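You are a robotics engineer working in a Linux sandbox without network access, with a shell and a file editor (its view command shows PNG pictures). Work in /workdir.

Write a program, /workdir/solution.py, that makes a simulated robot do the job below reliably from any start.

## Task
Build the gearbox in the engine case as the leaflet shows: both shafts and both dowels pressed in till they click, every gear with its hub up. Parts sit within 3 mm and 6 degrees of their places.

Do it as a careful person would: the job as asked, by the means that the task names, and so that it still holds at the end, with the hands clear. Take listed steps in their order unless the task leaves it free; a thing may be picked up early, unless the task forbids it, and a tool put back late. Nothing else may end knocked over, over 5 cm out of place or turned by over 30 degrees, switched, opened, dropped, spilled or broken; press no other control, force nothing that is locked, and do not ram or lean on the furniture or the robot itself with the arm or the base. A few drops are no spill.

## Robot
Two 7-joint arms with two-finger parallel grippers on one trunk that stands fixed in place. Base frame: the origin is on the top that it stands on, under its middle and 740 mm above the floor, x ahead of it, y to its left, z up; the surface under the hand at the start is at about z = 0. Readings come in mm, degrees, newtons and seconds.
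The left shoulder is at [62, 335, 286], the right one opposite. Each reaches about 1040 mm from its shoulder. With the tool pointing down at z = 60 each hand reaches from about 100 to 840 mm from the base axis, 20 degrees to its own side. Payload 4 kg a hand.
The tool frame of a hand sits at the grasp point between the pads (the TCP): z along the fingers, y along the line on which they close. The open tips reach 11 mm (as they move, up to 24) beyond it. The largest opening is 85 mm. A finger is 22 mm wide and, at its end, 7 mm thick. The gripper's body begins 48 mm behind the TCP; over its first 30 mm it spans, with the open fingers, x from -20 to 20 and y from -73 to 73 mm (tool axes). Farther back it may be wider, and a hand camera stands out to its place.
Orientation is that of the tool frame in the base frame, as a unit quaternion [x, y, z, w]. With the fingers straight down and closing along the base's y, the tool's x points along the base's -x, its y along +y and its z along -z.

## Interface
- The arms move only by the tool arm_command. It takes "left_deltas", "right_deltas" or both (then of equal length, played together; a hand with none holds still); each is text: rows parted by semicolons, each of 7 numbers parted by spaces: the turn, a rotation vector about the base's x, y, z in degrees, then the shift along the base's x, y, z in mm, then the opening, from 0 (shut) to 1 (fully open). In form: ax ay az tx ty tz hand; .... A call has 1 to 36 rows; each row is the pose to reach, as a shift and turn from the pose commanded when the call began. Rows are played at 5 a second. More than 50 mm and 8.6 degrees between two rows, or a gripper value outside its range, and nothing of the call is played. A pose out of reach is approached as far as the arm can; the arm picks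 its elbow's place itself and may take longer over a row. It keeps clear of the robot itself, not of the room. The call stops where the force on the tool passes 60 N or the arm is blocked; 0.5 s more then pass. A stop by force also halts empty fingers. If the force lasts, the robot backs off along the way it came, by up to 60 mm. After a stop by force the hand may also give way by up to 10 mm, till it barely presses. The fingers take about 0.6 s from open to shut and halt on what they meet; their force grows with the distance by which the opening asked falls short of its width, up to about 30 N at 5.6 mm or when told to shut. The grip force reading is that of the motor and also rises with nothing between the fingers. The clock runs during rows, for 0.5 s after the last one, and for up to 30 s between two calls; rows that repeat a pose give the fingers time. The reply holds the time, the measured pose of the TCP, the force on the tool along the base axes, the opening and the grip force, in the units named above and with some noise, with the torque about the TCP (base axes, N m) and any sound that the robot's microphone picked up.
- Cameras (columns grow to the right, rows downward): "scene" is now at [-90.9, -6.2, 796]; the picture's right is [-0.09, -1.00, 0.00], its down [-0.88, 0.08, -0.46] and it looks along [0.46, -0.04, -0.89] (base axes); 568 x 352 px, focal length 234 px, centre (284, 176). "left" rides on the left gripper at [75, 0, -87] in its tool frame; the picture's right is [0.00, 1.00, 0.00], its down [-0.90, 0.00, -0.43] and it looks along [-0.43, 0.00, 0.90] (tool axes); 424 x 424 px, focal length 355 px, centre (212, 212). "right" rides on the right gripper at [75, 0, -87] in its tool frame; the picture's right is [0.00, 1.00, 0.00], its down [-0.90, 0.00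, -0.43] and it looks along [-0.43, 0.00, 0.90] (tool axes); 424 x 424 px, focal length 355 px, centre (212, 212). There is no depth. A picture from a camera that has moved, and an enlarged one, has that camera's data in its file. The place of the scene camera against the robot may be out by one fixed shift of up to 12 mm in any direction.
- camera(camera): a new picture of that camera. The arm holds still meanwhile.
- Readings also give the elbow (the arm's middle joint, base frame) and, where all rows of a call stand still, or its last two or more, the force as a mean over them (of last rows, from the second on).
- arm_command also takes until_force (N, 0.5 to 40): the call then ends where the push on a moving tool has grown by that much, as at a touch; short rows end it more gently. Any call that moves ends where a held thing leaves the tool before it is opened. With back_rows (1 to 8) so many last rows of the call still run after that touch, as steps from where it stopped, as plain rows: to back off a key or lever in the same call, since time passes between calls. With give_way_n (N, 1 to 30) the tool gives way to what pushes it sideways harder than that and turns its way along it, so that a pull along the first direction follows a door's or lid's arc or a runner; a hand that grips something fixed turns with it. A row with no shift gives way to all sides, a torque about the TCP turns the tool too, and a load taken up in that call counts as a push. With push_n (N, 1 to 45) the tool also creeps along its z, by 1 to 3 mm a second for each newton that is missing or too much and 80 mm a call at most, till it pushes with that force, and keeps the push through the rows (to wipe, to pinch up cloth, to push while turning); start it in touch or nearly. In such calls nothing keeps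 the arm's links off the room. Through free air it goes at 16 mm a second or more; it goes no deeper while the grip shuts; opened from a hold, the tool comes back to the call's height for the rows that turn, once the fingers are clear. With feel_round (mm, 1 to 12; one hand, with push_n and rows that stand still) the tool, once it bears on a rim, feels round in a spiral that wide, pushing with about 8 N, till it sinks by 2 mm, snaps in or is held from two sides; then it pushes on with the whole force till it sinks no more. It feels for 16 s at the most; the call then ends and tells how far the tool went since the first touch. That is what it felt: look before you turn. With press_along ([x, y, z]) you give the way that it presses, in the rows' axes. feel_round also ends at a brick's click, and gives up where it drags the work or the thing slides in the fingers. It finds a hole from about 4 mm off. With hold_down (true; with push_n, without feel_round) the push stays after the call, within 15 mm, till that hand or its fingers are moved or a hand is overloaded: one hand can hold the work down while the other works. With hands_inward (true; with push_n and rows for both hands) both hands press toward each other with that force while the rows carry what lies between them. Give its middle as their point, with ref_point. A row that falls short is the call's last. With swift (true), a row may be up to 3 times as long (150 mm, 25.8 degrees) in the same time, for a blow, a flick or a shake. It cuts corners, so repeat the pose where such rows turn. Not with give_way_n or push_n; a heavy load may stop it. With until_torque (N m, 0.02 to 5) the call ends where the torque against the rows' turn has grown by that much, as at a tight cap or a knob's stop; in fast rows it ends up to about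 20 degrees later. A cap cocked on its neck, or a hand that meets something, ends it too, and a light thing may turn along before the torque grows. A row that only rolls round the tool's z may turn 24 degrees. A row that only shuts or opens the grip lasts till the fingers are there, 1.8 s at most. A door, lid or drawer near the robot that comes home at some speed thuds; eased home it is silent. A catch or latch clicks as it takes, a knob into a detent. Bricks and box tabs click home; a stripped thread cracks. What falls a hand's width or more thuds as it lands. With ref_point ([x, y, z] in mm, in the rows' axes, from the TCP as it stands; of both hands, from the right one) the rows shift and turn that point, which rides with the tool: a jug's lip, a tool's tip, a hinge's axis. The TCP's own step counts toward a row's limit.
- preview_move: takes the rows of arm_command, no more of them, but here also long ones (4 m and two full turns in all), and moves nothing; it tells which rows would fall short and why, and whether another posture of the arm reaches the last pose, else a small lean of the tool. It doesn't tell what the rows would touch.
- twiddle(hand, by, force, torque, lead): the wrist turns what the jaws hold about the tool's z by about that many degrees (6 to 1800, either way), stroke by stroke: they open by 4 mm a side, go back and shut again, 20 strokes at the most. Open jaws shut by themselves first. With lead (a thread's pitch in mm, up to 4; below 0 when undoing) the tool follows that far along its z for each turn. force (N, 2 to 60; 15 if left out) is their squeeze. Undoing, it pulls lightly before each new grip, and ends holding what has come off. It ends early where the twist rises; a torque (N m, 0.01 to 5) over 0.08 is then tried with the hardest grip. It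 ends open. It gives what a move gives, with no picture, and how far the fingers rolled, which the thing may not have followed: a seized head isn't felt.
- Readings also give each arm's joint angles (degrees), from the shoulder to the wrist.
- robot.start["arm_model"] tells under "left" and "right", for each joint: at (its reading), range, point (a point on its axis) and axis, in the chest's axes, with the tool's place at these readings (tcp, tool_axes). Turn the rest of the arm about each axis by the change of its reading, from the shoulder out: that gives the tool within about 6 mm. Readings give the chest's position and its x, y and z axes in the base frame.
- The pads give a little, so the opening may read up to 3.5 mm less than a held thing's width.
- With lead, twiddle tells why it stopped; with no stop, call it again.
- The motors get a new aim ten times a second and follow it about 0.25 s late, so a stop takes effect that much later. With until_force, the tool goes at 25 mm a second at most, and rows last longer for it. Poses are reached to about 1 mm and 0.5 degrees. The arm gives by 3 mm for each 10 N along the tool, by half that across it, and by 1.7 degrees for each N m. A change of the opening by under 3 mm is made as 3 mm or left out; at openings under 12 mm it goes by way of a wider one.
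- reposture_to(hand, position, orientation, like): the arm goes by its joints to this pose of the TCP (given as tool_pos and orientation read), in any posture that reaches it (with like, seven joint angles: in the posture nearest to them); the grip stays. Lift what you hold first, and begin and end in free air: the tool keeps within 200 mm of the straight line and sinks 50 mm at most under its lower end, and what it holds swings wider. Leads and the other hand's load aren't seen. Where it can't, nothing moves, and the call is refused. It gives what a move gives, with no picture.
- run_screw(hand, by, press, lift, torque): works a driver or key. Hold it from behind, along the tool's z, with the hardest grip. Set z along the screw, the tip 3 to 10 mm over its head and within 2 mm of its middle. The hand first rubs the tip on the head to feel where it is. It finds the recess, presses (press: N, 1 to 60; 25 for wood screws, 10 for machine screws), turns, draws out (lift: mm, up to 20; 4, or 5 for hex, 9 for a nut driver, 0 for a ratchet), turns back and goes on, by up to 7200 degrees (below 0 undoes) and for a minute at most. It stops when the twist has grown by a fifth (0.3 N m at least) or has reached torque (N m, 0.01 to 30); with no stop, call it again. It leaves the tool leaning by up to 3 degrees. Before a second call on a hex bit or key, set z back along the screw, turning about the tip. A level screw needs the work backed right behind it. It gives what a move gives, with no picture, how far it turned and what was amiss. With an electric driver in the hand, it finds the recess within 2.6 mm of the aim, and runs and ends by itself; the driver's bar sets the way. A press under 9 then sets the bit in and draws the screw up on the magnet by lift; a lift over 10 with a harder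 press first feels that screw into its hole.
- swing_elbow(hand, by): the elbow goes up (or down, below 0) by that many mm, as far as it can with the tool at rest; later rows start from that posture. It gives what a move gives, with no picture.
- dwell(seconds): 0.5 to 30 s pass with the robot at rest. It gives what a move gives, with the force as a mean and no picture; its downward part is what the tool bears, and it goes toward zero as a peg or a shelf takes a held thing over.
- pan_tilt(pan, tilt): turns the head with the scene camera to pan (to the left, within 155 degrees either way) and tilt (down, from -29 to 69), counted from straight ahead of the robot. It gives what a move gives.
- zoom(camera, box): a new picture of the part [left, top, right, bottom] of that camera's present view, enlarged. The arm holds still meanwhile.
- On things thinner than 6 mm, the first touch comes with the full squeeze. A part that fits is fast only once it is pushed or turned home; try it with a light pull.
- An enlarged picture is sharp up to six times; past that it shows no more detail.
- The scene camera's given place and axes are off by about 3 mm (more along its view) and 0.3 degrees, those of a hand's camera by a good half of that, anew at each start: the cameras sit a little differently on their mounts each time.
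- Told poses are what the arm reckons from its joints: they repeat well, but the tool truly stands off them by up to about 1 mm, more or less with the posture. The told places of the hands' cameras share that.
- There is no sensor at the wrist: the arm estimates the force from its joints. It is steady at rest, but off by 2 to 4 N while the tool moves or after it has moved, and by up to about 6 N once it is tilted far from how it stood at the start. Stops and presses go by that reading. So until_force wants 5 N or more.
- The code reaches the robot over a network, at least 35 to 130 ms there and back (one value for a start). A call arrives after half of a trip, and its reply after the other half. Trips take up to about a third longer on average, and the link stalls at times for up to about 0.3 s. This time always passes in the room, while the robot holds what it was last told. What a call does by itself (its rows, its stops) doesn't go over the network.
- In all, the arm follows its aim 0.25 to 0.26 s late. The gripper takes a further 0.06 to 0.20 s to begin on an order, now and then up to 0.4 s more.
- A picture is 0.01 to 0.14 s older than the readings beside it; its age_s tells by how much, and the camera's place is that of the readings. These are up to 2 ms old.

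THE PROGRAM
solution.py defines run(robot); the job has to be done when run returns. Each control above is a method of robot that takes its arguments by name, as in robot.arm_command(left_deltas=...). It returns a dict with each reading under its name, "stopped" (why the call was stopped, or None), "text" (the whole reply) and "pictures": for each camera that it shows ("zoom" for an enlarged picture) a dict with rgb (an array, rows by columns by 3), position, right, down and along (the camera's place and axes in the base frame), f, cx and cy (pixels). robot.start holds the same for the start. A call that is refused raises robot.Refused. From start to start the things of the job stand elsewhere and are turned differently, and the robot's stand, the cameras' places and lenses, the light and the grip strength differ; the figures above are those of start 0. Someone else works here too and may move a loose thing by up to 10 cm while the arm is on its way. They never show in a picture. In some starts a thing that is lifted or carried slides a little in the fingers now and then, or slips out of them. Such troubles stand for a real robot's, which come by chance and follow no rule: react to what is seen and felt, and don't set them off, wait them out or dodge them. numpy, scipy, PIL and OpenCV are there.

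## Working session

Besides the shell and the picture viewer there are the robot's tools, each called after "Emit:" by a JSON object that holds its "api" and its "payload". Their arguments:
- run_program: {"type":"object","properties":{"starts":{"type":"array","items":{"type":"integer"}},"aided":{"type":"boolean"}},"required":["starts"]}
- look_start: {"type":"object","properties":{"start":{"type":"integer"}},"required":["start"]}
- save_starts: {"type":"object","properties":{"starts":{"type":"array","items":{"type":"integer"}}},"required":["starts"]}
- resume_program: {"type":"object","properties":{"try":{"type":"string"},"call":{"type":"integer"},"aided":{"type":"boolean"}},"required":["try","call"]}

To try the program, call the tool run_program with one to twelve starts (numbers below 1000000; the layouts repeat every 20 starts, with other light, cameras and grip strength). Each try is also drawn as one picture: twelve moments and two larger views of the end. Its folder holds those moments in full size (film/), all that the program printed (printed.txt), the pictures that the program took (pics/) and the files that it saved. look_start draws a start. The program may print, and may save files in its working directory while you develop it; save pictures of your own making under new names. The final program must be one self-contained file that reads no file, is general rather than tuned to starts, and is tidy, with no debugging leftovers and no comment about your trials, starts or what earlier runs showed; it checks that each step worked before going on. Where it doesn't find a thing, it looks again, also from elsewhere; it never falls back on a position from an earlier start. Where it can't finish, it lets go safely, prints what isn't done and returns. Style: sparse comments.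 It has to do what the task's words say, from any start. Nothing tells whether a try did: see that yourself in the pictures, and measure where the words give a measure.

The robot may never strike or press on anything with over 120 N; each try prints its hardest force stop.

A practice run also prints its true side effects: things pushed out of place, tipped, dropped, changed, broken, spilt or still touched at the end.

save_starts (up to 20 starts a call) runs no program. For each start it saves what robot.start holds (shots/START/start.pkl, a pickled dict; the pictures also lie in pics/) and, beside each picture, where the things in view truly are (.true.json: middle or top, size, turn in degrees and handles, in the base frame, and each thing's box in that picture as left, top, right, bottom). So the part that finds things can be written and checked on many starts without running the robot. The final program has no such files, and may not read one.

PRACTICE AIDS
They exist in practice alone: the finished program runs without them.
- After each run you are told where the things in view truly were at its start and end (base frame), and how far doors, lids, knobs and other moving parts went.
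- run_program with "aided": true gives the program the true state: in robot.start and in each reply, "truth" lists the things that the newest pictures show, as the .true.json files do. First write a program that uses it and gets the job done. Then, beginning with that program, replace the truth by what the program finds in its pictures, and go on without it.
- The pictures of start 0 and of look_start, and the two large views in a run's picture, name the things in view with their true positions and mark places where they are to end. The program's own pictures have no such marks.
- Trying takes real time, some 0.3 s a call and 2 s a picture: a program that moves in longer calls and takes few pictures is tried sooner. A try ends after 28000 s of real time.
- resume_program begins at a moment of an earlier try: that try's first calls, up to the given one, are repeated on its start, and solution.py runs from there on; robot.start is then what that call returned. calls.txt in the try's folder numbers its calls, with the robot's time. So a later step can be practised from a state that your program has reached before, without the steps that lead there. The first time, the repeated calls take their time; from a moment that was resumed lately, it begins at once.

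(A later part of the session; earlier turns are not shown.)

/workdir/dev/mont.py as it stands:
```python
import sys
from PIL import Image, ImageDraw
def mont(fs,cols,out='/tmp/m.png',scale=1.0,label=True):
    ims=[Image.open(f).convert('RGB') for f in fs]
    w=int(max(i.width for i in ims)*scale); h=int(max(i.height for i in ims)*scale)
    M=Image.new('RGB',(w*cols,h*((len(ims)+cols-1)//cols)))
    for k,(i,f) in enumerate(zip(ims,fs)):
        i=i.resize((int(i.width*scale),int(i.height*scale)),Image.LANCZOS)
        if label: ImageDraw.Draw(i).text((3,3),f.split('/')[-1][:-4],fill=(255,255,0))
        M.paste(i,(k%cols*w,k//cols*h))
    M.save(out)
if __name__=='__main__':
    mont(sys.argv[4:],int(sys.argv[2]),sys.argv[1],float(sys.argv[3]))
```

View /tmp/m.png

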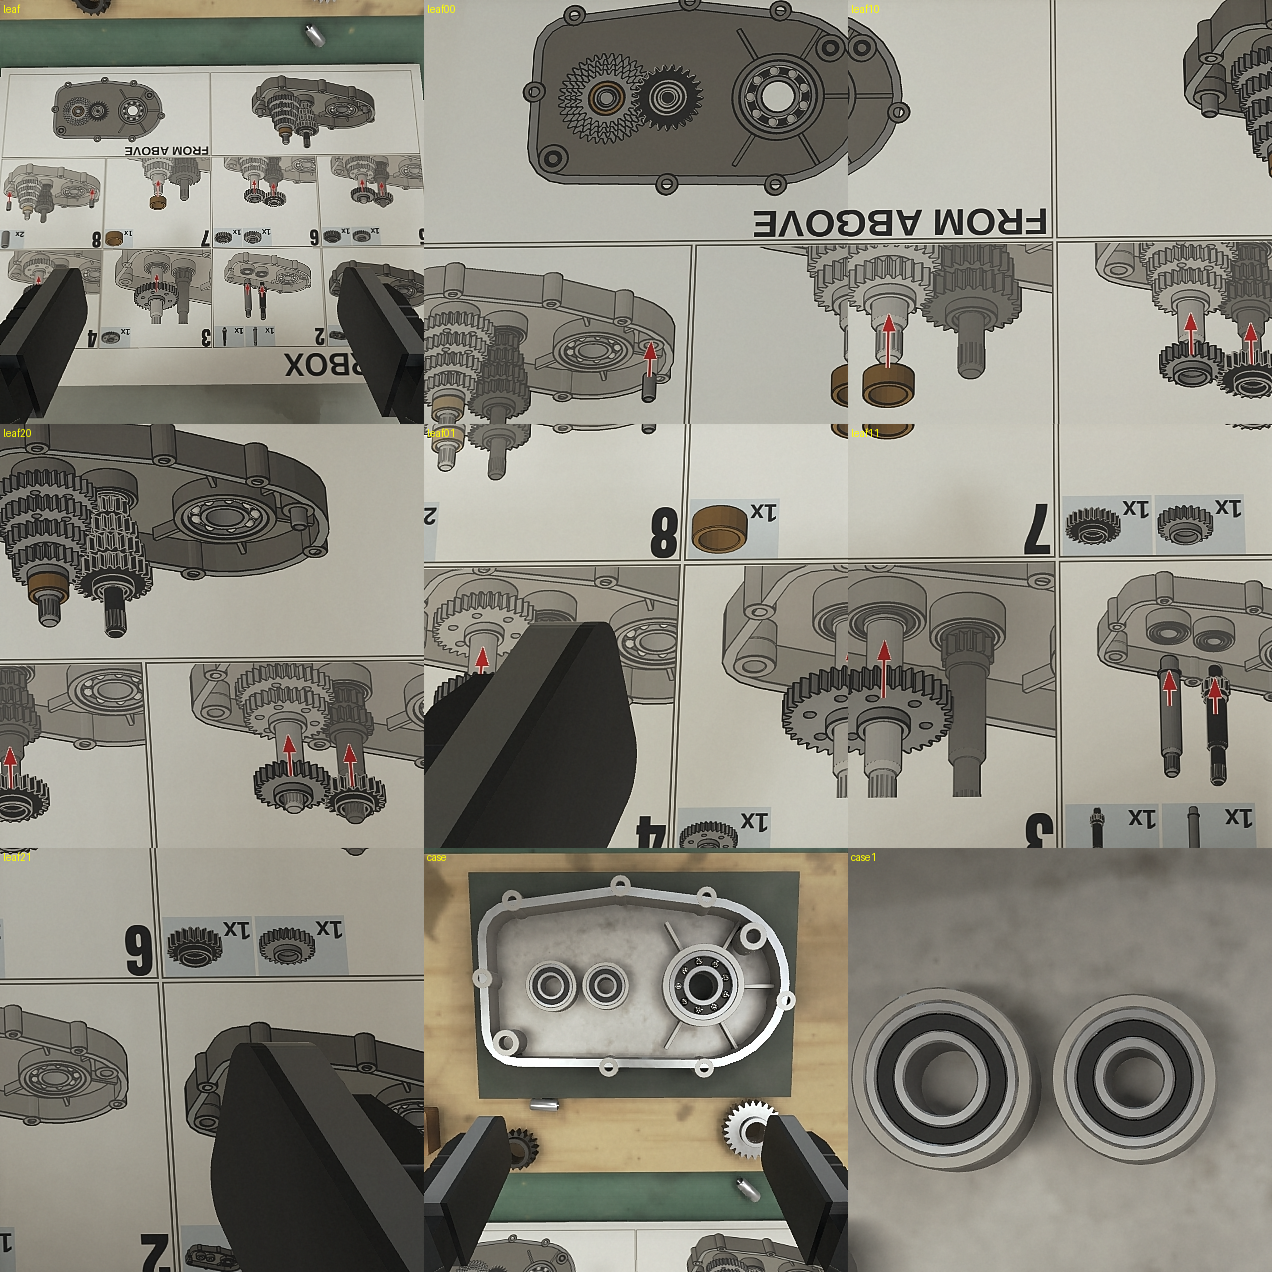

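View /tmp/m2.png

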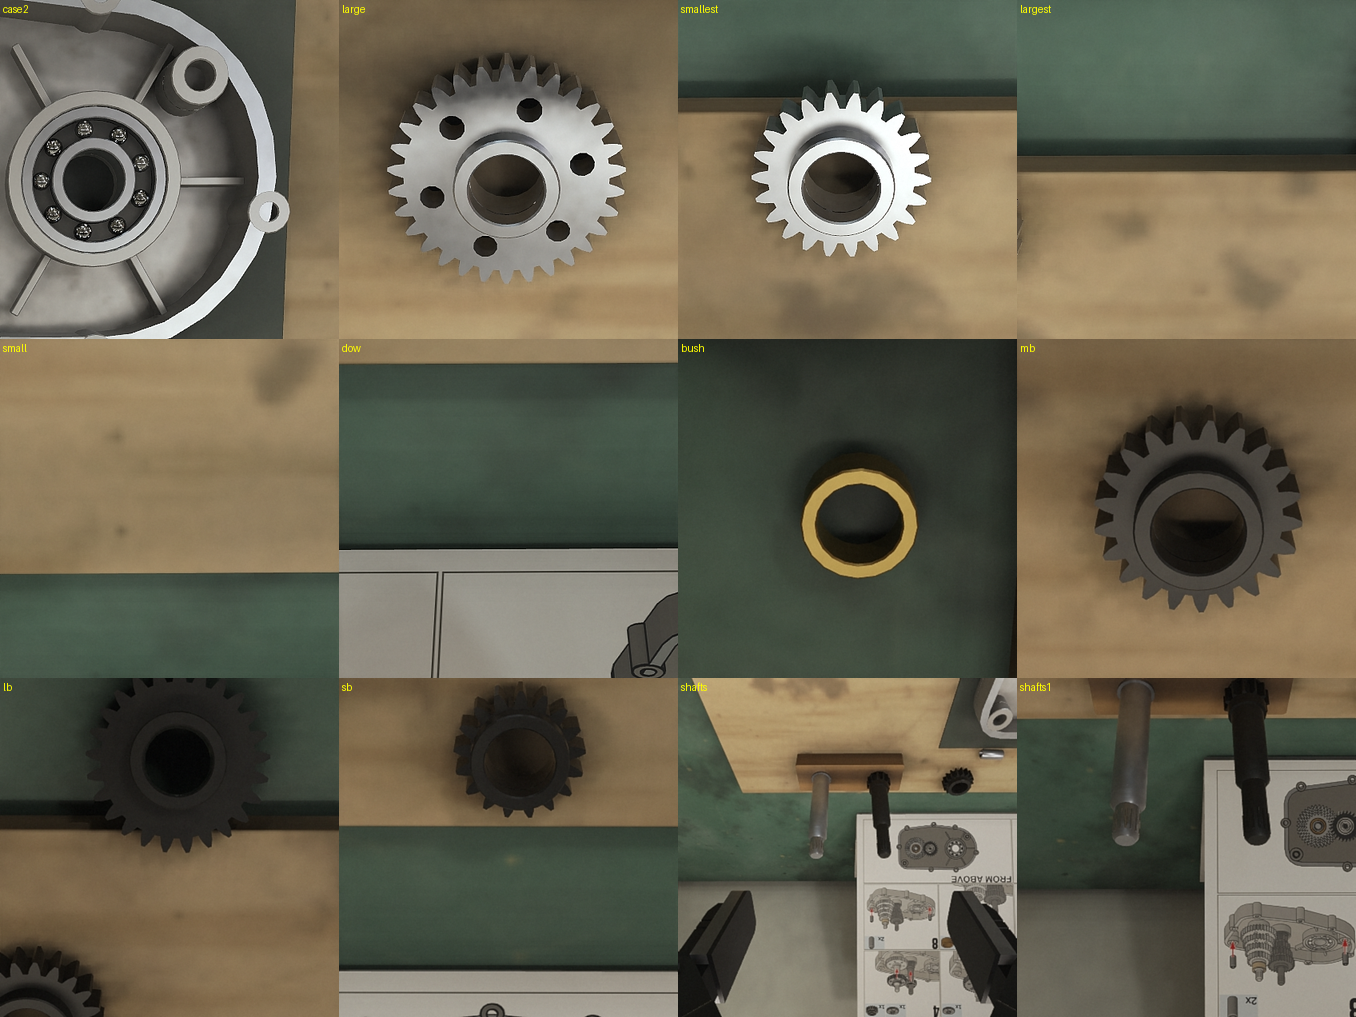

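```bash
cd /workdir; cat > dev/kin.py <<'E'
import numpy as np, pickle
from PIL import Image
from scipy.spatial.transform import Rotation as Rot

def rot(axis, deg):
    return Rot.from_rotvec(np.radians(deg) * np.asarray(axis, float)).as_matrix()
def unit(v):
    return np.asarray(v, float) / np.linalg.norm(v)
def heading(deg):
    return np.array([np.cos(np.radians(deg)), np.sin(np.radians(deg)), 0.0])
UP = np.array([0., 0., 1.])
def tool(azimuth, pitch=0.0):
    """camera side toward azimuth; pitch>0 swings the wrist away from the camera side (camera on top)"""
    x = heading(azimuth); y = np.cross(-UP, x)
    return rot(y, pitch) @ np.column_stack([x, y, -UP])

class Chain:
    def __init__(s, start, side):
        m = start['arm_model'][side]
        C = np.array(start['chest axes'], float).T; o = np.array(start['chest position'], float)
        s.q0 = np.array(m['at']); s.lo, s.hi = np.array(m['range']).T
        s.pts = np.array(m['point']) @ C.T + o
        s.ax = np.array(m['axis']) @ C.T; s.ax /= np.linalg.norm(s.ax, axis=1)[:, None]
        s.tcp = C @ m['tcp'] + o
        s.R0 = Rot.from_matrix(C @ np.array(m['tool_axes']).T).as_matrix()
    def fk(s, q):
        turns = Rot.from_rotvec(s.ax * np.radians(q - s.q0)[:, None]).as_matrix()
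        R, t = np.eye(3), np.zeros(3); P = np.zeros((7, 3)); A = np.zeros((7, 3))
        for i in range(7):
            P[i] = R @ s.pts[i] + t; A[i] = R @ s.ax[i]
            R = R @ turns[i]; t = P[i] - R @ s.pts[i]
        return R @ s.tcp + t, R @ s.R0, P, A
    def ik(s, p, R, q):
        q = np.array(q, float)
        for _ in range(60):
            t, Q, P, A = s.fk(q)
            e = np.r_[p - t, 300 * Rot.from_matrix(R @ Q.T).as_rotvec()]
            if np.linalg.norm(e) < .3: return q
            J = np.vstack([np.cross(A, t - P).T, 300 * A.T])
            J[:, 2] *= 0.3
            d = np.degrees(J.T @ np.linalg.solve(J @ J.T + 100 * np.eye(6), e)); d[2] *= .3
            q += d * min(1, 20 / np.abs(d).max())
            q[[0,2,4,6]] = (q[[0,2,4,6]] + 180) % 360 - 180
            q[[1,3,5]] = np.clip(q[[1,3,5]], s.lo[[1,3,5]], s.hi[[1,3,5]])
        return None

class Arm:
    def __init__(s, robot, side):
        s.robot, s.side = robot, side; s.chain = Chain(robot.start, side); s.g = 1.0
        s.take(robot.start)
    def take(s, r):
        h = s.side; s.r = r
        s.p = np.array(r[h + '_tool_pos'], float); s.R = Rot.from_quat(r[h + '_orientation']).as_matrix()
        s.q = np.array(r[h + '_joint angles']); s.F = np.array(r[h + '_ft_force']); s.w = r[h + '_width']
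        return r
    def log(s, tag=''):
        r = s.r; extra = [l for l in r['text'].split('\n') if not l.startswith(('left', 'right', 'chest', 'head', 'time_s'))]
        print(tag, s.side[0], 't%.1f' % r['time_s'], s.p, 'z', np.round(s.R[:, 2], 3), 'F', s.F, 'w', s.w, r[s.side + '_finger_force'], s.q.round().astype(int), r['stopped'] or '', extra or '')
    def go(s, p=None, R=None, g=None, step=40, hold=0, **k):
        p = s.p if p is None else np.array(p, float); R = s.R if R is None else R; s.g = s.g if g is None else g
        rv = Rot.from_matrix(R @ s.R.T).as_rotvec(degrees=True); d = p - s.p
        n = int(max(1, np.ceil(np.linalg.norm(d) / step), np.ceil(np.linalg.norm(rv) / 8)))
        rows = [np.r_[rv * i / n, d * i / n, s.g] for i in range(1, n + 1)]; rows += [rows[-1]] * hold
        s.take(s.robot.arm_command(**{s.side + '_deltas': ';'.join(' '.join('%.3f' % v for v in w) for w in rows)}, **k))
        s.log('go')
        return s.r
    def fine(s, p, R=None):
        R = s.R if R is None else R
        s.go(p, R, hold=1); s.go(p, R, hold=1)
    def posture(s, p, R):
        sg = 1 if s.side == 'left' else -1
        w = np.array(p) - 310 * R[:, 2] - s.chain.pts[1]
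        return s.chain.ik(np.array(p, float), R, [-sg * np.degrees(np.arctan2(w[1], w[0])), 20, 0, 100, 0, 60, 0])
    def jump(s, p, R):
        q = s.posture(p, R); print('ik', None if q is None else q.round())
        s.take(s.robot.reposture_to(hand=s.side, position=[float(v) for v in p], orientation=Rot.from_matrix(R).as_quat().tolist(), like=q.tolist())); s.log('jump')
    def cam(s):
        R = s.R
        return dict(position=s.p + R @ [75, 0, -87], right=R @ [0, 1, 0], down=R @ [-.9015, 0, -.4327], along=R @ [-.4327, 0, .9015], f=355, cx=212, cy=212)
    def look(s, name, X=None, size=50):
        if X is None: r = s.robot.camera(camera=s.side)
        else:
            c = s.cam(); u = proj(c, X); half = min(212, max(35.4, 355 * size / 2 / ((np.array(X) - c['position']) @ c['along'])))
            u = np.clip(u, half, 424 - half)
            r = s.robot.zoom(camera=s.side, box=[float(v) for v in (*(u - half), *(u + half))])
        p = dict(list(r['pictures'].values())[0]); p.update(tp=s.p, tR=s.R, q=s.q, w=s.w, truth=r.get('truth'))
        Image.fromarray(p['rgb']).save(name + '.png'); pickle.dump(p, open(name + '.pkl', 'wb'))
        return p
    def view(s, X, R, dist):
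        """TCP position at which the camera's axis hits X"""
        return np.array(X, float) - dist * (R @ [-.4327, 0, .9015]) - R @ [75, 0, -87]
def proj(p, X):
    d = np.array(X, float) - p['position']; z = d @ p['along']
    return np.stack([p['cx'] + p['f'] * (d @ p['right']) / z, p['cy'] + p['f'] * (d @ p['down']) / z], -1)
def back(p, u, z):
    d = p['along'] + p['right'] * (u[0] - p['cx']) / p['f'] + p['down'] * (u[1] - p['cy']) / p['f']
    return p['position'] + d * (z - p['position'][2]) / d[2]
E
python3 - <<'E'
import sys; sys.path.insert(0,'dev')
from kin import *
np.set_printoptions(suppress=True,precision=2)
st=pickle.load(open('shots/0/start.pkl','rb'))
class Rb: start=st
print(tool(180),tool(180,30))
for side,sg in(('left',1),('right',-1)):
    a=Arm(Rb,side)
    for p,R in [([321,-80,150],tool(-90*sg)),([321,-80,150],tool(90*sg)),([300,450*sg,300],tool(45*sg)),([153,327*sg,15],tool(180,35)),([153,327*sg,15],tool(0,-35))]:
        print(side,p,a.posture(p,R))
p=pickle.load(open('runs/004_start0/case.pkl','rb'))[0]
for u in [(551-424,986-848),(605-424,986-848),(703-424,986-848),(753-424,936-848),(507-424,1043-848)]:
    print(back(p,u,30),back(p,u,40))
print(pickle.load(open('runs/004_start0/case.pkl','rb'))[1])
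E
```

```text
[[-1.  0.  0.]
 [ 0.  1.  0.]
 [ 0.  0. -1.]] [[-0.87  0.   -0.5 ]
 [ 0.    1.    0.  ]
 [ 0.5   0.   -0.87]]
left [321, -80, 150] [56.67 32.86 -1.09 92.02  0.73 55.12 32.  ]
left [321, -80, 150] [  61.14   32.74    5.83   92.25   -3.83   55.2  -144.04]
left [300, 450, 300] [-26.36  -4.26   0.49 112.01   0.04  72.26 -18.16]
left [153, 327, 15] [ -3.98  45.66  -5.79 139.78   6.7   29.94 171.75]
left [153, 327, 15] [  0.37  45.31   0.05 139.93  -0.45  29.75   0.14]
right [321, -80, 150] [ 42.34  19.43  -1.6  115.76   0.78  44.82  45.59]
right [321, -80, 150] [  47.19   19.3     4.67  115.94   -2.2    44.84 -131.21]
right [300, -450, 300] [-26.5   -4.26   0.35 112.01   0.03  72.25 -18.17]
right [153, -327, 15] [ -4.08  45.68  -5.91 139.77   6.89  29.95 171.55]
right [153, -327, 15] [  0.29  45.32  -0.07 139.94  -0.29  29.74  -0.06]
[ 325.96 -105.78   30.  ] [ 327.05 -103.46   40.  ]
[325.95 -64.31  30.  ] [327.04 -63.48  40.  ]
[325.92  11.03  30.  ] [327.02   9.14  40.  ]
[288.53  48.33  30.  ] [290.98  45.09  40.  ]
[ 369.74 -141.08   30.  ] [ 369.25 -137.48   40.  ]
[{'name': 'largest silver gear', 'centre': [201.0, 300.0, 15.0], 'size': [61.0, 59.0, 16.0], 'yaw': 144.0, 'tilt': 15, 'foot_top_z': [-3.0, 34.0]}, {'name': 'small black gear', 'centre': [457.0, -138.0, 20.0], 'size': [29.0, 28.0, 16.0], 'yaw': -168.0, 'tilt': 0, 'foot_top_z': [12.0, 28.0]}, {'name': 'large silver gear', 'centre': [341.0, 234.0, 20.0], 'size': [52.0, 51.0, 16.0], 'yaw': -17.0, 'tilt': 0, 'foot_top_z': [12.0, 28.0]}, {'name': 'middle black gear', 'centre': [275.0, -330.0, 20.0], 'size': [36.0, 35.0, 16.0], 'yaw': -90.0, 'tilt': 0, 'foot_top_z': [12.0, 28.0]}, {'name': 'small silver gear', 'centre': [441.0, 57.0, 20.0], 'size': [45.0, 44.0, 16.0], 'yaw': 95.0, 'tilt': 0, 'foot_top_z':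 [12.0, 28.0]}, {'name': 'large black gear', 'centre': [200.0, -289.0, 14.0], 'size': [43.0, 42.0, 16.0], 'yaw': -86.0, 'tilt': 18, 'foot_top_z': [0.0, 29.0]}, {'name': 'smallest silver gear', 'centre': [233.0, 156.0, 20.0], 'size': [38.0, 37.0, 16.0], 'yaw': 115.0, 'tilt': 0, 'foot_top_z': [12.0, 28.0]}, {'name': 'bronze bush', 'centre': [297.0, -425.0, 6.0], 'size': [24.0, 23.0, 11.0], 'yaw': 160.0, 'tilt': 180, 'foot_top_z': [0.0, 11.0]}, {'name': 'black main shaft', 'centre': [440.0, -230.0, 71.0], 'size': [20.0, 20.0, 110.0], 'yaw': -90.0, 'tilt': 0, 'foot_top_z': [16.0, 126.0]}, {'name': 'silver countershaft', 'centre': [440.0, -290.0, 71.0], 'size': [20.0, 20.0, 110.0], 'yaw': -90.0, 'tilt': 0, 'foot_top_z': [16.0, 126.0]}, {'name': 'hollow dowel', 'centre': [500.0, 59.0, 5.0], 'size': [10.0, 10.0, 22.0], 'yaw': 135.0, 'tilt': 90, 'foot_top_z': [0.0, 10.0]}, {'name': 'hollow dowel', 'centre': [420.0, -115.0, 17.0], 'size': [10.0, 10.0, 22.0], 'yaw': -4.0, 'tilt': 90, 'foot_top_z': [12.0, 22.0]}, {'name': 'left engine case', 'centre': [321.0, -40.0, 27.0], 'size': [239.0, 146.0, 26.0], 'yaw': -90.0, 'tilt': 0, 'foot_top_z': [14.0, 40.0]}, {'name': 'gearbox parts board', 'centre': [350.0, -40.0, 15.0], 'size': [700.0, 260.0, 30.0], 'yaw': -90.0, 'tilt': 0, 'foot_top_z': [0.0, 30.0]}, {'name': 'gearbox leaflet', 'centre': [625.0, -40.0, 133.0], 'size': [420.0, 193.0, 265.0], 'yaw': -90.0, 'tilt': 0, 'foot_top_z': [0.0, 265.0]}]
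```

```bash
cd /workdir; cat dev/kin.py > solution.py; cat >> solution.py <<'E'
def run(robot):
    np.set_printoptions(suppress=True,precision=2)
    L,R=Arm(robot,'left'),Arm(robot,'right')
    R.jump([300,-480,300],tool(-45)); L.jump([321,60,260],tool(-90))
    for az in (-130,-60,0,60):
        T=tool(az,0)
        for nm,X,sz in(('brg',[326,-84,32],85),('crank',[326,10,32],85),('bossA',[291,45,38],35),('bossB',[369,-138,38],35)):
            p=L.view(X,T,200); L.go(p,T,hold=1); L.look(f'{nm}_{az}',X,sz)
    L.go([341,234,160],tool(0))
    for nm,X,sz in(('g52',[341,234,22],64),('g38',[233,156,22],50),('g45',[441,57,22],58),('dw',[500,59,5],35)):
        for az,pt in((0,0),(-70,0),(0,25)):
            T=tool(az,pt); p=L.view(X,T,190); L.go(p,T,hold=1); L.look(f'{nm}_{az}_{pt}',X,sz)
    for az,pt in((0,0),(-40,0),(0,-20)):
        X=[201,300,15];T=tool(az,pt); p=L.view(X,T,300); L.go(p,T,hold=1); L.look(f'g61_{az}_{pt}',X,75)
    L.jump([300,480,300],tool(45))
    R.go([330,-330,260],tool(0))
    for nm,X,sz,d in(('g36',[275,-330,22],50,260),('g43',[200,-289,14],56,300),('g29',[457,-138,22],40,260),('bush',[297,-425,6],35,260)):
        for az,pt in((0,0),(-40,0),(0,-20)):
            T=tool(az,pt); p=R.view(X,T,d); R.go(p,T,hold=1); R.look(f'{nm}_{az}_{pt}',X,sz)
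    R.go([450,-260,260],tool(0))
    T=tool(0,-40); X=np.array([440,-260,75]); R.go(R.view(X,T,290)+[0,0,60],T,hold=1)
    for nm,y in(('main',-230),('counter',-290)):
        R.look(nm+'_all',[440,y,75],120);R.look(nm+'_top',[440,y,105],60);R.look(nm+'_bot',[440,y,45],60)
    print(R.r['truth'])
E
```

```text
(no output)
```

Emit:
{"api": "run_program", "payload": {"starts": [0], "aided": true}}

```text
start 0: the program ran to its end; ended at 122 s after 99 calls; force stops 0; side effects: none; picture: runs/005_start0/film.png
truly, at the start (base frame, mm): largest silver gear middle [201.0, 300.0, 15.0], turned 144.0 degrees; small black gear middle [457.0, -138.0, 20.0], turned -168.0 degrees; large silver gear middle [341.0, 234.0, 20.0], turned -17.0 degrees; middle black gear middle [275.0, -330.0, 20.0], turned -90.0 degrees; small silver gear middle [441.0, 57.0, 20.0], turned 95.0 degrees; large black gear middle [200.0, -289.0, 14.0], turned -86.0 degrees; smallest silver gear middle [233.0, 156.0, 20.0], turned 115.0 degrees; bronze bush middle [297.0, -425.0, 6.0], turned 160.0 degrees; black main shaft middle [440.0, -230.0, 71.0], turned -90.0 degrees; silver countershaft middle [440.0, -290.0, 71.0], turned -90.0 degrees; hollow dowel middle [500.0, 59.0, 5.0], turned 135.0 degrees; hollow dowel middle [420.0, -115.0, 17.0], turned -4.0 degrees; left engine case middle [321.0, -40.0, 27.0], turned -90.0 degrees; gearbox parts board middle [350.0, -40.0, 15.0], turned -90.0 degrees; gearbox leaflet middle [625.0, -40.0, 133.0], turned -90.0 degrees
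truly, at the end (base frame, mm): largest silver gear middle [201.0, 300.0, 15.0], turned 144.0 degrees; small black gear middle [457.0, -138.0, 20.0], turned -168.0 degrees; large silver gear middle [341.0, 234.0, 20.0], turned -17.0 degrees; middle black gear middle [275.0, -330.0, 20.0], turned -90.0 degrees; small silver gear middle [441.0, 57.0, 20.0], turned 95.0 degrees; large black gear middle [200.0, -289.0, 14.0], turned -86.0 degrees; smallest silver gear middle [233.0, 156.0, 20.0], turned 115.0 degrees; bronze bush middle [297.0, -425.0, 6.0], turned 160.0 degrees; black main shaft middle [440.0, -230.0, 71.0], turned -90.0 degrees; silver countershaft middle [440.0, -290.0, 71.0], turned -90.0 degrees; hollow dowel middle [500.0, 59.0, 5.0], turned 135.0 degrees; hollow dowel middle [420.0, -115.0, 17.0], turned -4.0 degrees; orange shop t-shirt middle [408.0, 533.0, 44.0], its own corners (two of the hem, then the upper outer ends) [[400.0, 627.0, 3.0], [426.0, 523.0, 2.0], [279.0, 614.0, 12.0], [467.0, 602.0, 1.0]], the middle of its top edge [376.0, 423.0, 5.0], 12% lying open; gearbox leaflet middle [640.0, -37.0, 133.0], turned -87.0 degrees; gearbox parts board middle [350.0, -40.0, 15.0], turned -90.0 degrees; left engine case middle [321.0, -40.0, 27.0], turned -90.0 degrees
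 one']
[{'name': 'largest silver gear', 'centre': [201.0, 300.0, 15.0], 'size': [61.0, 59.0, 16.0], 'yaw': 144.0, 'tilt': 15, 'foot_top_z': [-3.0, 34.0]}, {'name': 'small black gear', 'centre': [457.0, -138.0, 20.0], 'size': [29.0, 28.0, 16.0], 'yaw': -168.0, 'tilt': 0, 'foot_top_z': [12.0, 28.0]}, {'name': 'large silver gear', 'centre': [341.0, 234.0, 20.0], 'size': [52.0, 51.0, 16.0], 'yaw': -17.0, 'tilt': 0, 'foot_top_z': [12.0, 28.0]}, {'name': 'middle black gear', 'centre': [275.0, -330.0, 20.0], 'size': [36.0, 35.0, 16.0], 'yaw': -90.0, 'tilt': 0, 'foot_top_z': [12.0, 28.0]}, {'name': 'small silver gear', 'centre': [441.0, 57.0, 20.0], 'size': [45.0, 44.0, 16.0], 'yaw': 95.0, 'tilt': 0, 'foot_top_z': [12.0, 28.0]}, {'name': 'large black gear', 'centre': [200.0, -289.0, 14.0], 'size': [43.0, 42.0, 16.0], 'yaw': -86.0, 'tilt': 18, 'foot_top_z': [0.0, 29.0]}, {'name': 'smallest silver gear', 'centre': [233.0, 156.0, 20.0], 'size': [38.0, 37.0, 16.0], 'yaw': 115.0, 'tilt': 0, 'foot_top_z': [12.0, 28.0]}, {'name': 'bronze bush', 'centre': [297.0, -425.0, 6.0], 'size': [24.0, 23.0, 11.0], 'yaw': 160.0, 'tilt': 180, 'foot_top_z': [0.0, 11.0]}, {'name': 'black main shaft', 'centre': [440.0, -230.0, 71.0], 'size': [20.0, 20.0, 110.0], 'yaw': -90.0, 'tilt': 0, 'foot_top_z': [16.0, 126.0]}, {'name': 'silver countershaft', 'centre': [440.0, -290.0, 71.0], 'size': [20.0, 20.0, 110.0], 'yaw': -90.0, 'tilt': 0, 'foot_top_z': [16.0, 126.0]}, {'name': 'hollow dowel', 'centre': [500.0, 59.0, 5.0], 'size': [10.0, 10.0, 22.0], 'yaw': 135.0, 'tilt': 90, 'foot_top_z': [0.0, 10.0]}, {'name': 'hollow dowel', 'centre': [420.0, -115.0, 17.0], 'size': [10.0, 10.0, 22.0], 'yaw': -4.0, 'tilt': 90, 'foot_top_z': [12.0, 22.0]}, {'name': 'orange shop t-shirt', 'centre': [408.0, 533.0, 44.0], 'corners':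 [[260.0, 598.0, 7.0], [307.0, 449.0, 2.0], [483.0, 470.0, 61.0], [479.0, 623.0, 3.0]], 'top_z': 144.0, 'own_corners': [[400.0, 627.0, 3.0], [426.0, 523.0, 2.0], [279.0, 614.0, 12.0], [467.0, 602.0, 1.0]], 'lies_open': 0.12, 'neck': [376.0, 423.0, 5.0]}, {'name': 'gearbox leaflet', 'centre': [640.0, -37.0, 133.0], 'size': [420.0, 193.0, 265.0], 'yaw': -87.0, 'tilt': 0, 'foot_top_z': [0.0, 265.0]}, {'name': 'gearbox parts board', 'centre': [350.0, -40.0, 15.0], 'size': [700.0, 260.0, 30.0], 'yaw': -90.0, 'tilt': 0, 'foot_top_z': [0.0, 30.0]}, {'name': 'left engine case', 'centre': [321.0, -40.0, 27.0], 'size': [239.0, 146.0, 26.0], 'yaw': -90.0, 'tilt': 0, 'foot_top_z': [14.0, 40.0]}]
```

```bash
cd /workdir/runs/005_start0; cut -c1-150 printed.txt | head -5;  python3 /workdir/dev/mont.py /tmp/m.png 4 0.7 brg_*.png crank_*.png bossA*.png bossB*.png;  python3 /workdir/dev/mont.py /tmp/m2.png 6 0.55 g[0-9]*.png dw*.png bush*.png; python3 /workdir/dev/mont.py /tmp/m3.png 3 0.9 main*.png counter*.png
```

```text
ik [-32.  -2.   0. 110.   0.  72. -13.]
jump r t7.8 [ 299.9 -480.2  299.7] z [ 0.  0. -1.] F [1.2 2.9 1.7] w 85.3 0.0 [-27  -2   5 110   0  72 -13]  
ik [ 45.  12.  -1. 102.   0.  66.  44.]
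jump l t13.4 [320.8  60.2 259.9] z [ 0.  0. -1.] F [ 0.5 -0.2 -0.4] w 85.3 0.1 [ 42  12  -4 102   1  66  43]  
go l t15.3 [319.1 -92.5 124.5] z [-0.01 -0.   -1.  ] F [-0.4  0.2 -0.1] w 85.3 0.1 [ 50  37 -12  91   9  53  64]  
```

View /tmp/m.png

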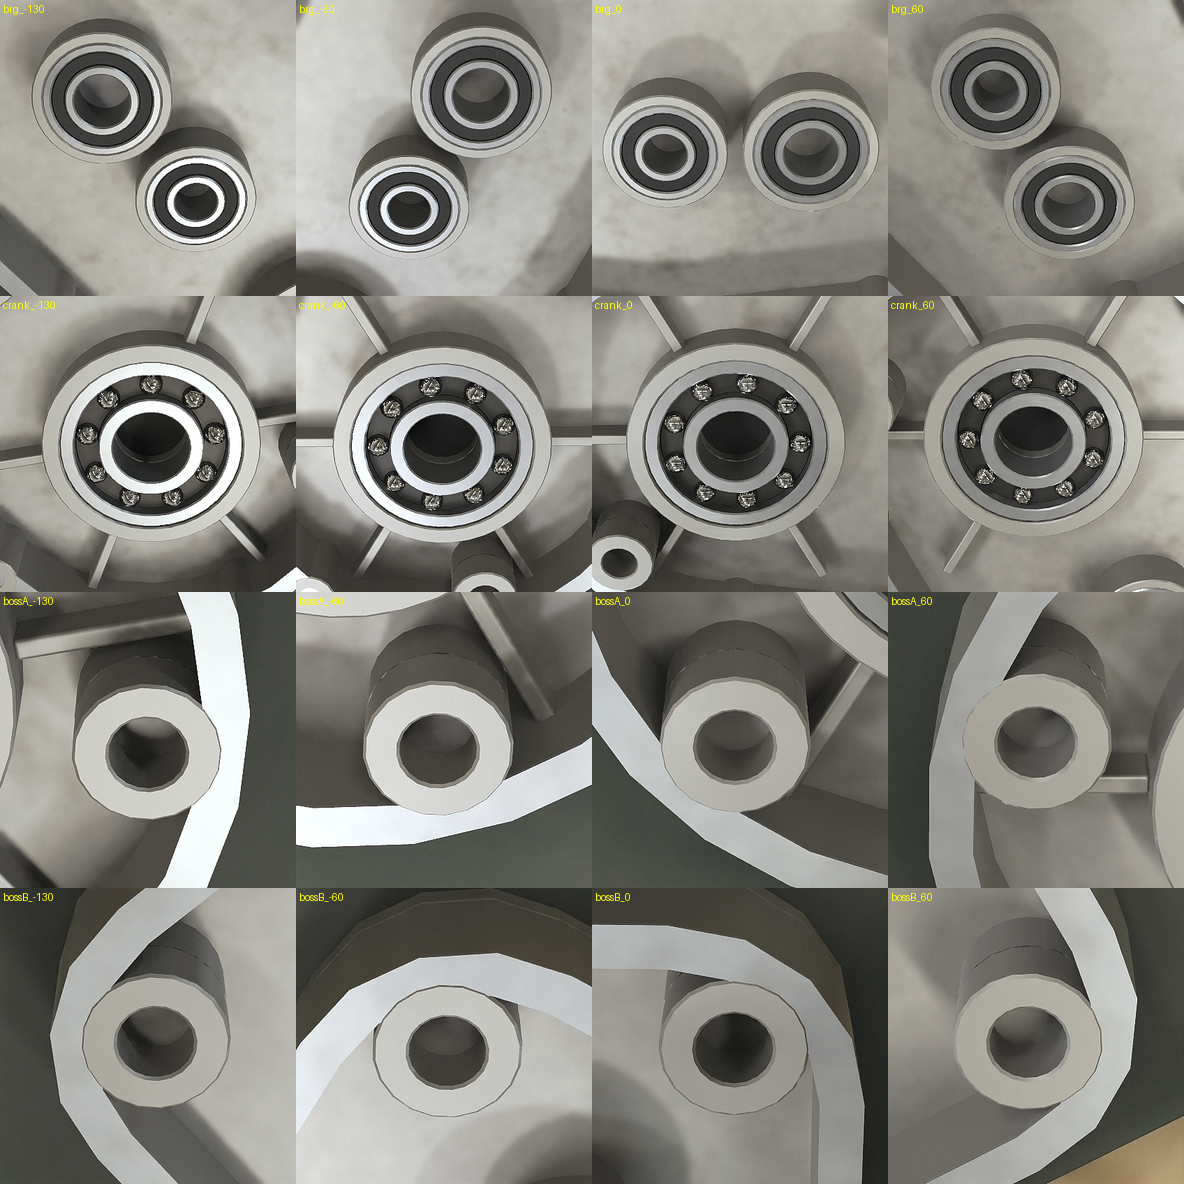

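View /tmp/m2.png

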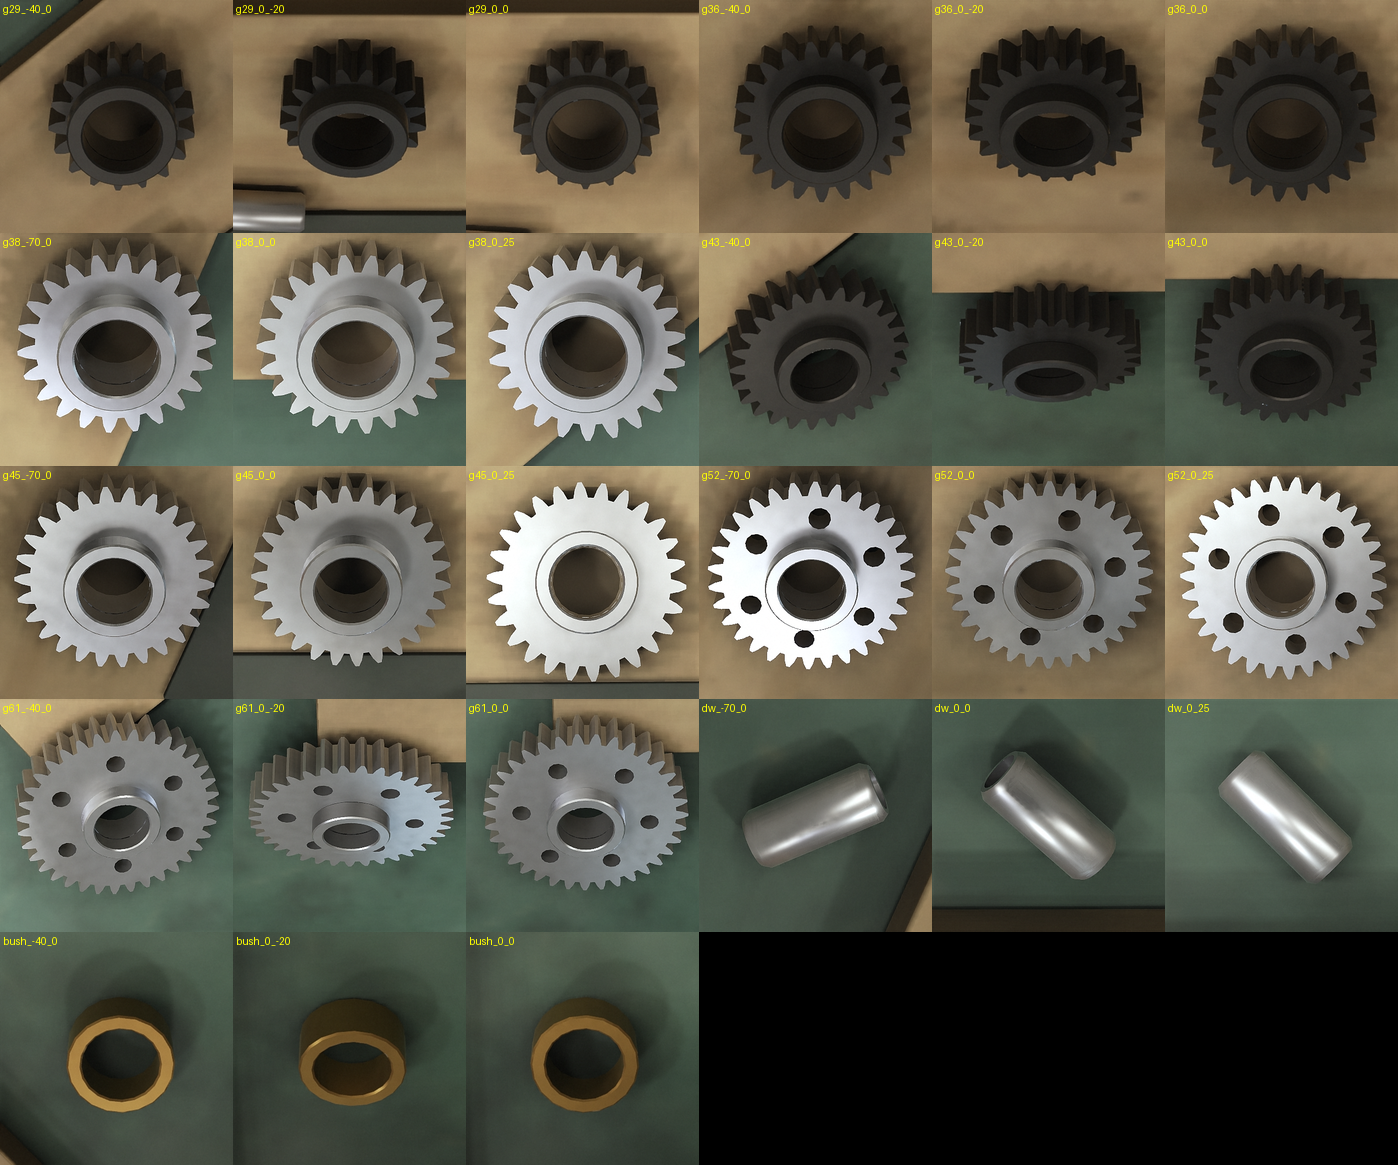

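View /tmp/m3.png

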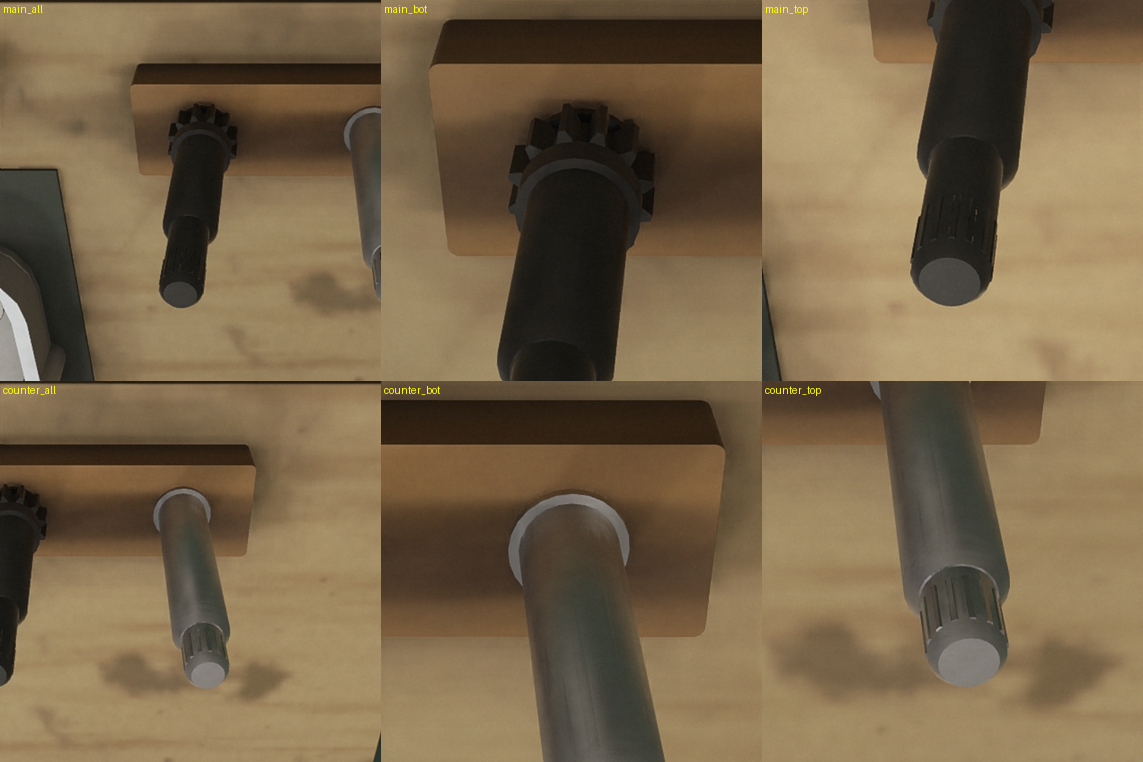

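```bash
cd /workdir; cat > dev/meas.py <<'E'
import sys,glob; sys.path.insert(0,'/workdir/dev')
from kin import *
import cv2
from scipy.optimize import minimize
from scipy.ndimage import map_coordinates, gaussian_filter1d
from scipy.signal import find_peaks
np.set_printoptions(suppress=True,precision=2,linewidth=160)
def load(f):
    p=pickle.load(open(f,'rb')); p['g']=np.log(p['rgb'].astype(np.float32).mean(2)+8); return p
th=np.radians(np.arange(0,360,3))
def polar(p,c,rs,th=th):
    X=np.array(c)+rs[:,None,None]*np.stack([np.cos(th),np.sin(th),0*th],-1)
    u=proj(p,X)-.5
    return map_coordinates(p['g'],[u[...,1],u[...,0]],order=1,mode='nearest')
def fitc(p,c,r0,r1):
    rs=np.arange(r0,r1,.05); c=np.array(c,float)
    for s in (12,5,2):
        f=lambda d:-np.sum(gaussian_filter1d(polar(p,c+[d[0],d[1],0],rs).mean(1),s,order=1)**2)*1e4
        d=minimize(f,[0,0],method='Nelder-Mead',options=dict(initial_simplex=[[0,0],[.05*s,0],[0,.05*s]],xatol=.005)).x; c[:2]+=d
    return c
def edges(p,c,r0,r1):
    rs=np.arange(r0,r1,.02); g=gaussian_filter1d(np.median(polar(p,c,rs),1),3,order=1)*50
    i,_=find_peaks(abs(g),height=.5); return ' '.join('%.2f(%+.1f)'%(rs[k],g[k]) for k in i)
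def tri(ps,cs):
    A=0;b=0
    for p,c in zip(ps,cs):
        d=unit(c-p['position']); M=np.eye(3)-np.outer(d,d); A=A+M; b=b+M@c
    X=np.linalg.solve(A,b); return X
if __name__=='__main__':
  D='runs/005_start0/'
  for nm,c,r0,r1 in(('brg',[326,-105.5,30],5,20),('brg',[326,-64.3,30],4,19),('crank',[326,11,30],7,33),('bossA',[291,45,40],3,11),('bossB',[369.3,-137.5,40],3,11)):
    ps=[load(f) for f in sorted(glob.glob(D+nm+'_*.pkl'))]
    for it in range(2):
        cs=[fitc(p,c,r0,r1) for p in ps]; c=tri(ps,cs)
    print(nm,c,[back(p,proj(p,k),c[2])[:2]-c[:2] for p,k in zip(ps,cs)])
    for p,k in list(zip(ps,cs))[:3]: print('   ',edges(p,back(p,proj(p,k),c[2]),r0,r1))
  for nm,c,ro in(('g52',[341,234,28],26),('g38',[233,156,28],19),('g45',[441,57,28],22.5),('g36',[275,-330,28],18),('g29',[457,-138,28],14.3),('bush',[297,-425,11],12)):
    ps=[load(f) for f in sorted(glob.glob(D+nm+'_*.pkl'))]
    cs=[fitc(p,c,7,12.5) for p in ps]
    print(nm,tri(ps,cs),cs)
    for p,k in zip(ps,cs):
        print('   ',edges(p,k,7,13),end=' | ')
        t=np.radians(np.arange(0,360,.5)); best=[]
        for dz in np.arange(2,8,.25):
            P=polar(p,k-[0,0,dz],np.arange(ro-2.8,ro-.5,.2),t).mean(0); F=abs(np.fft.rfft(P))[10:45]; best.append((F.max(),F.argmax()+10,dz))
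        print(max(best))
E
python3 dev/meas.py
```

```text
brg [ 326.36 -104.9    32.34] [array([-0.08, -0.06]), array([0.02, 0.03]), array([-0.07,  0.07]), array([ 0.12, -0.04])]
    7.94(+2.1) 10.06(-2.4) 10.34(-5.8) 10.62(+5.0) 13.74(-4.6) 14.02(+5.7) 14.50(+1.6) 16.16(-1.9) 16.86(+1.7) 19.12(-1.7) 19.56(-0.6)
    5.10(-0.6) 7.74(+2.1) 8.22(+1.3) 9.86(-1.9) 10.30(-5.8) 10.58(+4.7) 13.68(-4.5) 13.98(+6.2) 14.46(+1.4) 14.70(+0.6) 16.02(-2.1) 16.78(+1.8) 19.10(-2.3)
    7.88(+1.9) 10.28(-4.3) 10.62(+2.8) 13.68(-3.6) 14.00(+5.1) 14.48(+0.6) 16.24(-0.6) 16.82(+1.1) 19.12(-1.0)
brg [326.22 -63.2   32.32] [array([-0.11, -0.01]), array([ 0.04, -0.01]), array([-0.08,  0.09]), array([ 0.13, -0.07])]
    6.30(+3.1) 6.54(+2.6) 8.36(-2.2) 8.54(-2.6) 8.76(-4.9) 9.12(+3.0) 12.16(-4.0) 12.52(+5.3) 12.98(+2.9) 14.58(-2.6) 15.16(+1.7) 15.32(+1.8) 17.60(-2.1) 18.00(+1.6)
    6.24(+3.9) 6.66(+1.9) 8.34(-1.7) 8.76(-5.2) 9.10(+3.5) 12.16(-4.2) 12.46(+5.9) 12.90(+2.1) 14.54(-2.7) 15.24(+1.8) 17.58(-2.0) 17.88(+1.7)
    6.28(+1.9) 6.72(+1.6) 8.32(-1.3) 8.76(-4.4) 9.10(+3.2) 12.16(-4.2) 12.48(+5.6) 12.96(+1.3) 14.50(-1.6) 14.78(-0.9) 15.10(+1.0) 15.32(+1.4) 17.58(-1.7) 18.00(+0.7)
crank [326.52  10.45  30.99] [array([0.08, 0.15]), array([-0.18, -0.07]), array([ 0.08, -0.14]), array([0.08, 0.11])]
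    10.98(+1.8) 11.46(+4.2) 14.86(-4.1) 15.44(-2.5) 16.24(+0.8) 16.70(+0.7) 20.14(-1.3) 20.66(-1.1) 21.98(+2.3) 22.62(+2.9) 26.00(-5.7) 26.30(+3.1) 26.68(+1.1) 26.90(+1.0) 31.20(-2.2) 31.60(+0.6) 31.84(+0.6)
    10.72(-0.8) 11.04(+3.3) 11.50(+2.5) 14.82(-2.5) 15.26(-3.1) 15.56(+0.5) 16.22(+1.5) 20.28(-0.5) 20.60(-0.9) 21.82(-0.5) 22.20(+2.9) 22.66(+1.9) 25.96(-3.6) 26.38(+2.4) 26.86(+1.7) 31.24(-2.7) 31.62(+0.5) 31.78(-0.6)
    11.06(+3.1) 11.54(+1.1) 14.80(-0.9) 15.18(-3.6) 15.52(+0.6) 22.18(+3.8) 22.72(+0.8) 26.06(-2.4) 26.32(+1.8) 26.54(+1.4) 26.84(+0.8) 31.24(-1.1)
bossA [291.98  44.95  38.35] [array([0.02, 0.05]), array([-0.13,  0.03]), array([ 0.08, -0.09]), array([0.02, 0.05])]
    5.04(+2.7) 5.28(+0.5) 5.62(+3.5) 9.68(-3.4) 9.98(+1.2) 10.38(+0.5)
    5.18(+3.9) 5.62(+2.6) 9.70(-2.7) 10.10(-2.8)
    5.18(+2.9) 5.62(+1.3) 9.68(-1.3) 10.08(-2.3)
bossB [ 368.7  -137.75   38.61] [array([0.05, 0.05]), array([-0.17,  0.05]), array([-0.19, -0.23]), array([0.32, 0.24])]
    5.02(+1.1) 5.16(+1.2) 5.36(+0.5) 5.60(+2.5) 9.68(-2.2) 9.92(+1.0) 10.30(+0.7)
    5.16(+2.4) 5.62(+3.0) 9.68(-3.1) 9.94(+2.8)
    5.18(+3.3) 5.46(+1.0) 5.64(+1.1) 9.66(-1.1) 10.04(+0.8)
g52 [342.65 232.99  26.77] [array([343.06, 232.68,  28.  ]), array([343.47, 232.99,  28.  ]), array([342.42, 232.53,  28.  ])]
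    8.76(+3.1) 9.18(+5.2) 12.04(-5.2) 12.42(+3.8) | (np.float32(117.00976), np.int64(29), np.float64(3.0))
    8.74(+2.7) 9.22(+1.5) 12.40(+0.7) | (np.float32(62.537167), np.int64(30), np.float64(5.5))
    8.72(+2.1) 9.20(+3.2) 12.02(-3.1) 12.38(+2.3) | (np.float32(95.18922), np.int64(30), np.float64(4.25))
g38 [233.83 154.28  26.91] [array([234.04, 153.93,  28.  ]), array([234.5 , 154.25,  28.  ]), array([233.89, 153.87,  28.  ])]
    8.56(-0.9) 8.74(+4.2) 9.14(+1.3) 12.08(-1.7) 12.40(+2.1) | (np.float32(85.139885), np.int64(22), np.float64(5.5))
    8.66(+2.0) 9.20(+2.8) 12.02(-2.5) 12.22(+0.9) 12.44(+0.9) | (np.float32(80.63893), np.int64(21), np.float64(3.0))
    8.74(+2.7) 9.20(+3.0) 12.02(-2.8) 12.40(+2.1) | (np.float32(89.405136), np.int64(22), np.float64(5.5))
g45 [442.24  55.62  26.93] [array([442.39,  55.29,  28.  ]), array([442.94,  55.72,  28.  ]), array([442.14,  55.4 ,  28.  ])]
    8.72(+2.9) 9.18(+3.5) 12.00(-3.3) 12.38(+2.1) | (np.float32(100.068726), np.int64(26), np.float64(5.5))
    8.50(-0.5) 8.74(+3.2) 9.00(+1.1) 9.22(+0.9) 12.06(-0.8) 12.38(+1.7) | (np.float32(85.84045), np.int64(26), np.float64(5.0))
    7.86(+1.6) 8.22(+1.0) 8.36(+1.0) 8.58(-0.7) 8.78(+1.0) 9.20(+4.3) 12.04(-3.7) 12.40(+3.5) | (np.float32(171.72142), np.int64(26), np.float64(2.0))
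g36 [ 275.24 -331.28   28.53] [array([ 274.33, -330.43,   28.  ]), array([ 275.13, -331.6 ,   28.  ]), array([ 275.41, -331.52,   28.  ])]
    9.02(+2.2) 11.80(-1.7) 12.20(+1.3) | (np.float32(55.894085), np.int64(20), np.float64(7.75))
    8.64(+2.2) 12.20(-0.5) | (np.float32(60.50313), np.int64(19), np.float64(7.75))
    8.52(-0.8) 8.76(+1.1) 12.08(-1.2) 12.38(+0.9) | (np.float32(41.739567), np.int64(20), np.float64(7.75))
g29 [ 456.42 -139.05   27.86] [array([ 455.75, -138.35,   28.  ]), array([ 457.07, -139.39,   28.  ]), array([ 456.91, -139.33,   28.  ])]
    8.50(+0.8) 9.04(+2.4) 11.82(-2.1) 12.22(+1.3) | (np.float32(31.55094), np.int64(16), np.float64(7.75))
    8.58(+2.2) 9.02(+0.8) 11.78(-1.1) 12.18(+0.8) | (np.float32(68.28675), np.int64(15), np.float64(7.75))
    8.54(-0.6) 8.72(+0.6) 9.04(+1.6) 11.80(-1.3) 12.24(+0.7) | (np.float32(46.575016), np.int64(16), np.float64(7.75))
bush [ 296.89 -425.66   10.98] [array([ 296.09, -424.98,   11.  ]), array([ 297.32, -425.74,   11.  ]), array([ 297.46, -426.13,   11.  ])]
    8.34(+1.4) 8.96(+2.9) 11.48(-2.6) | (np.float32(4.979183), np.int64(18), np.float64(2.5))
    8.56(+2.5) 11.74(-1.2) | (np.float32(18.600025), np.int64(10), np.float64(7.75))
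    8.58(+2.8) 11.76(-1.3) | (np.float32(3.4539952), np.int64(11), np.float64(6.5))
```

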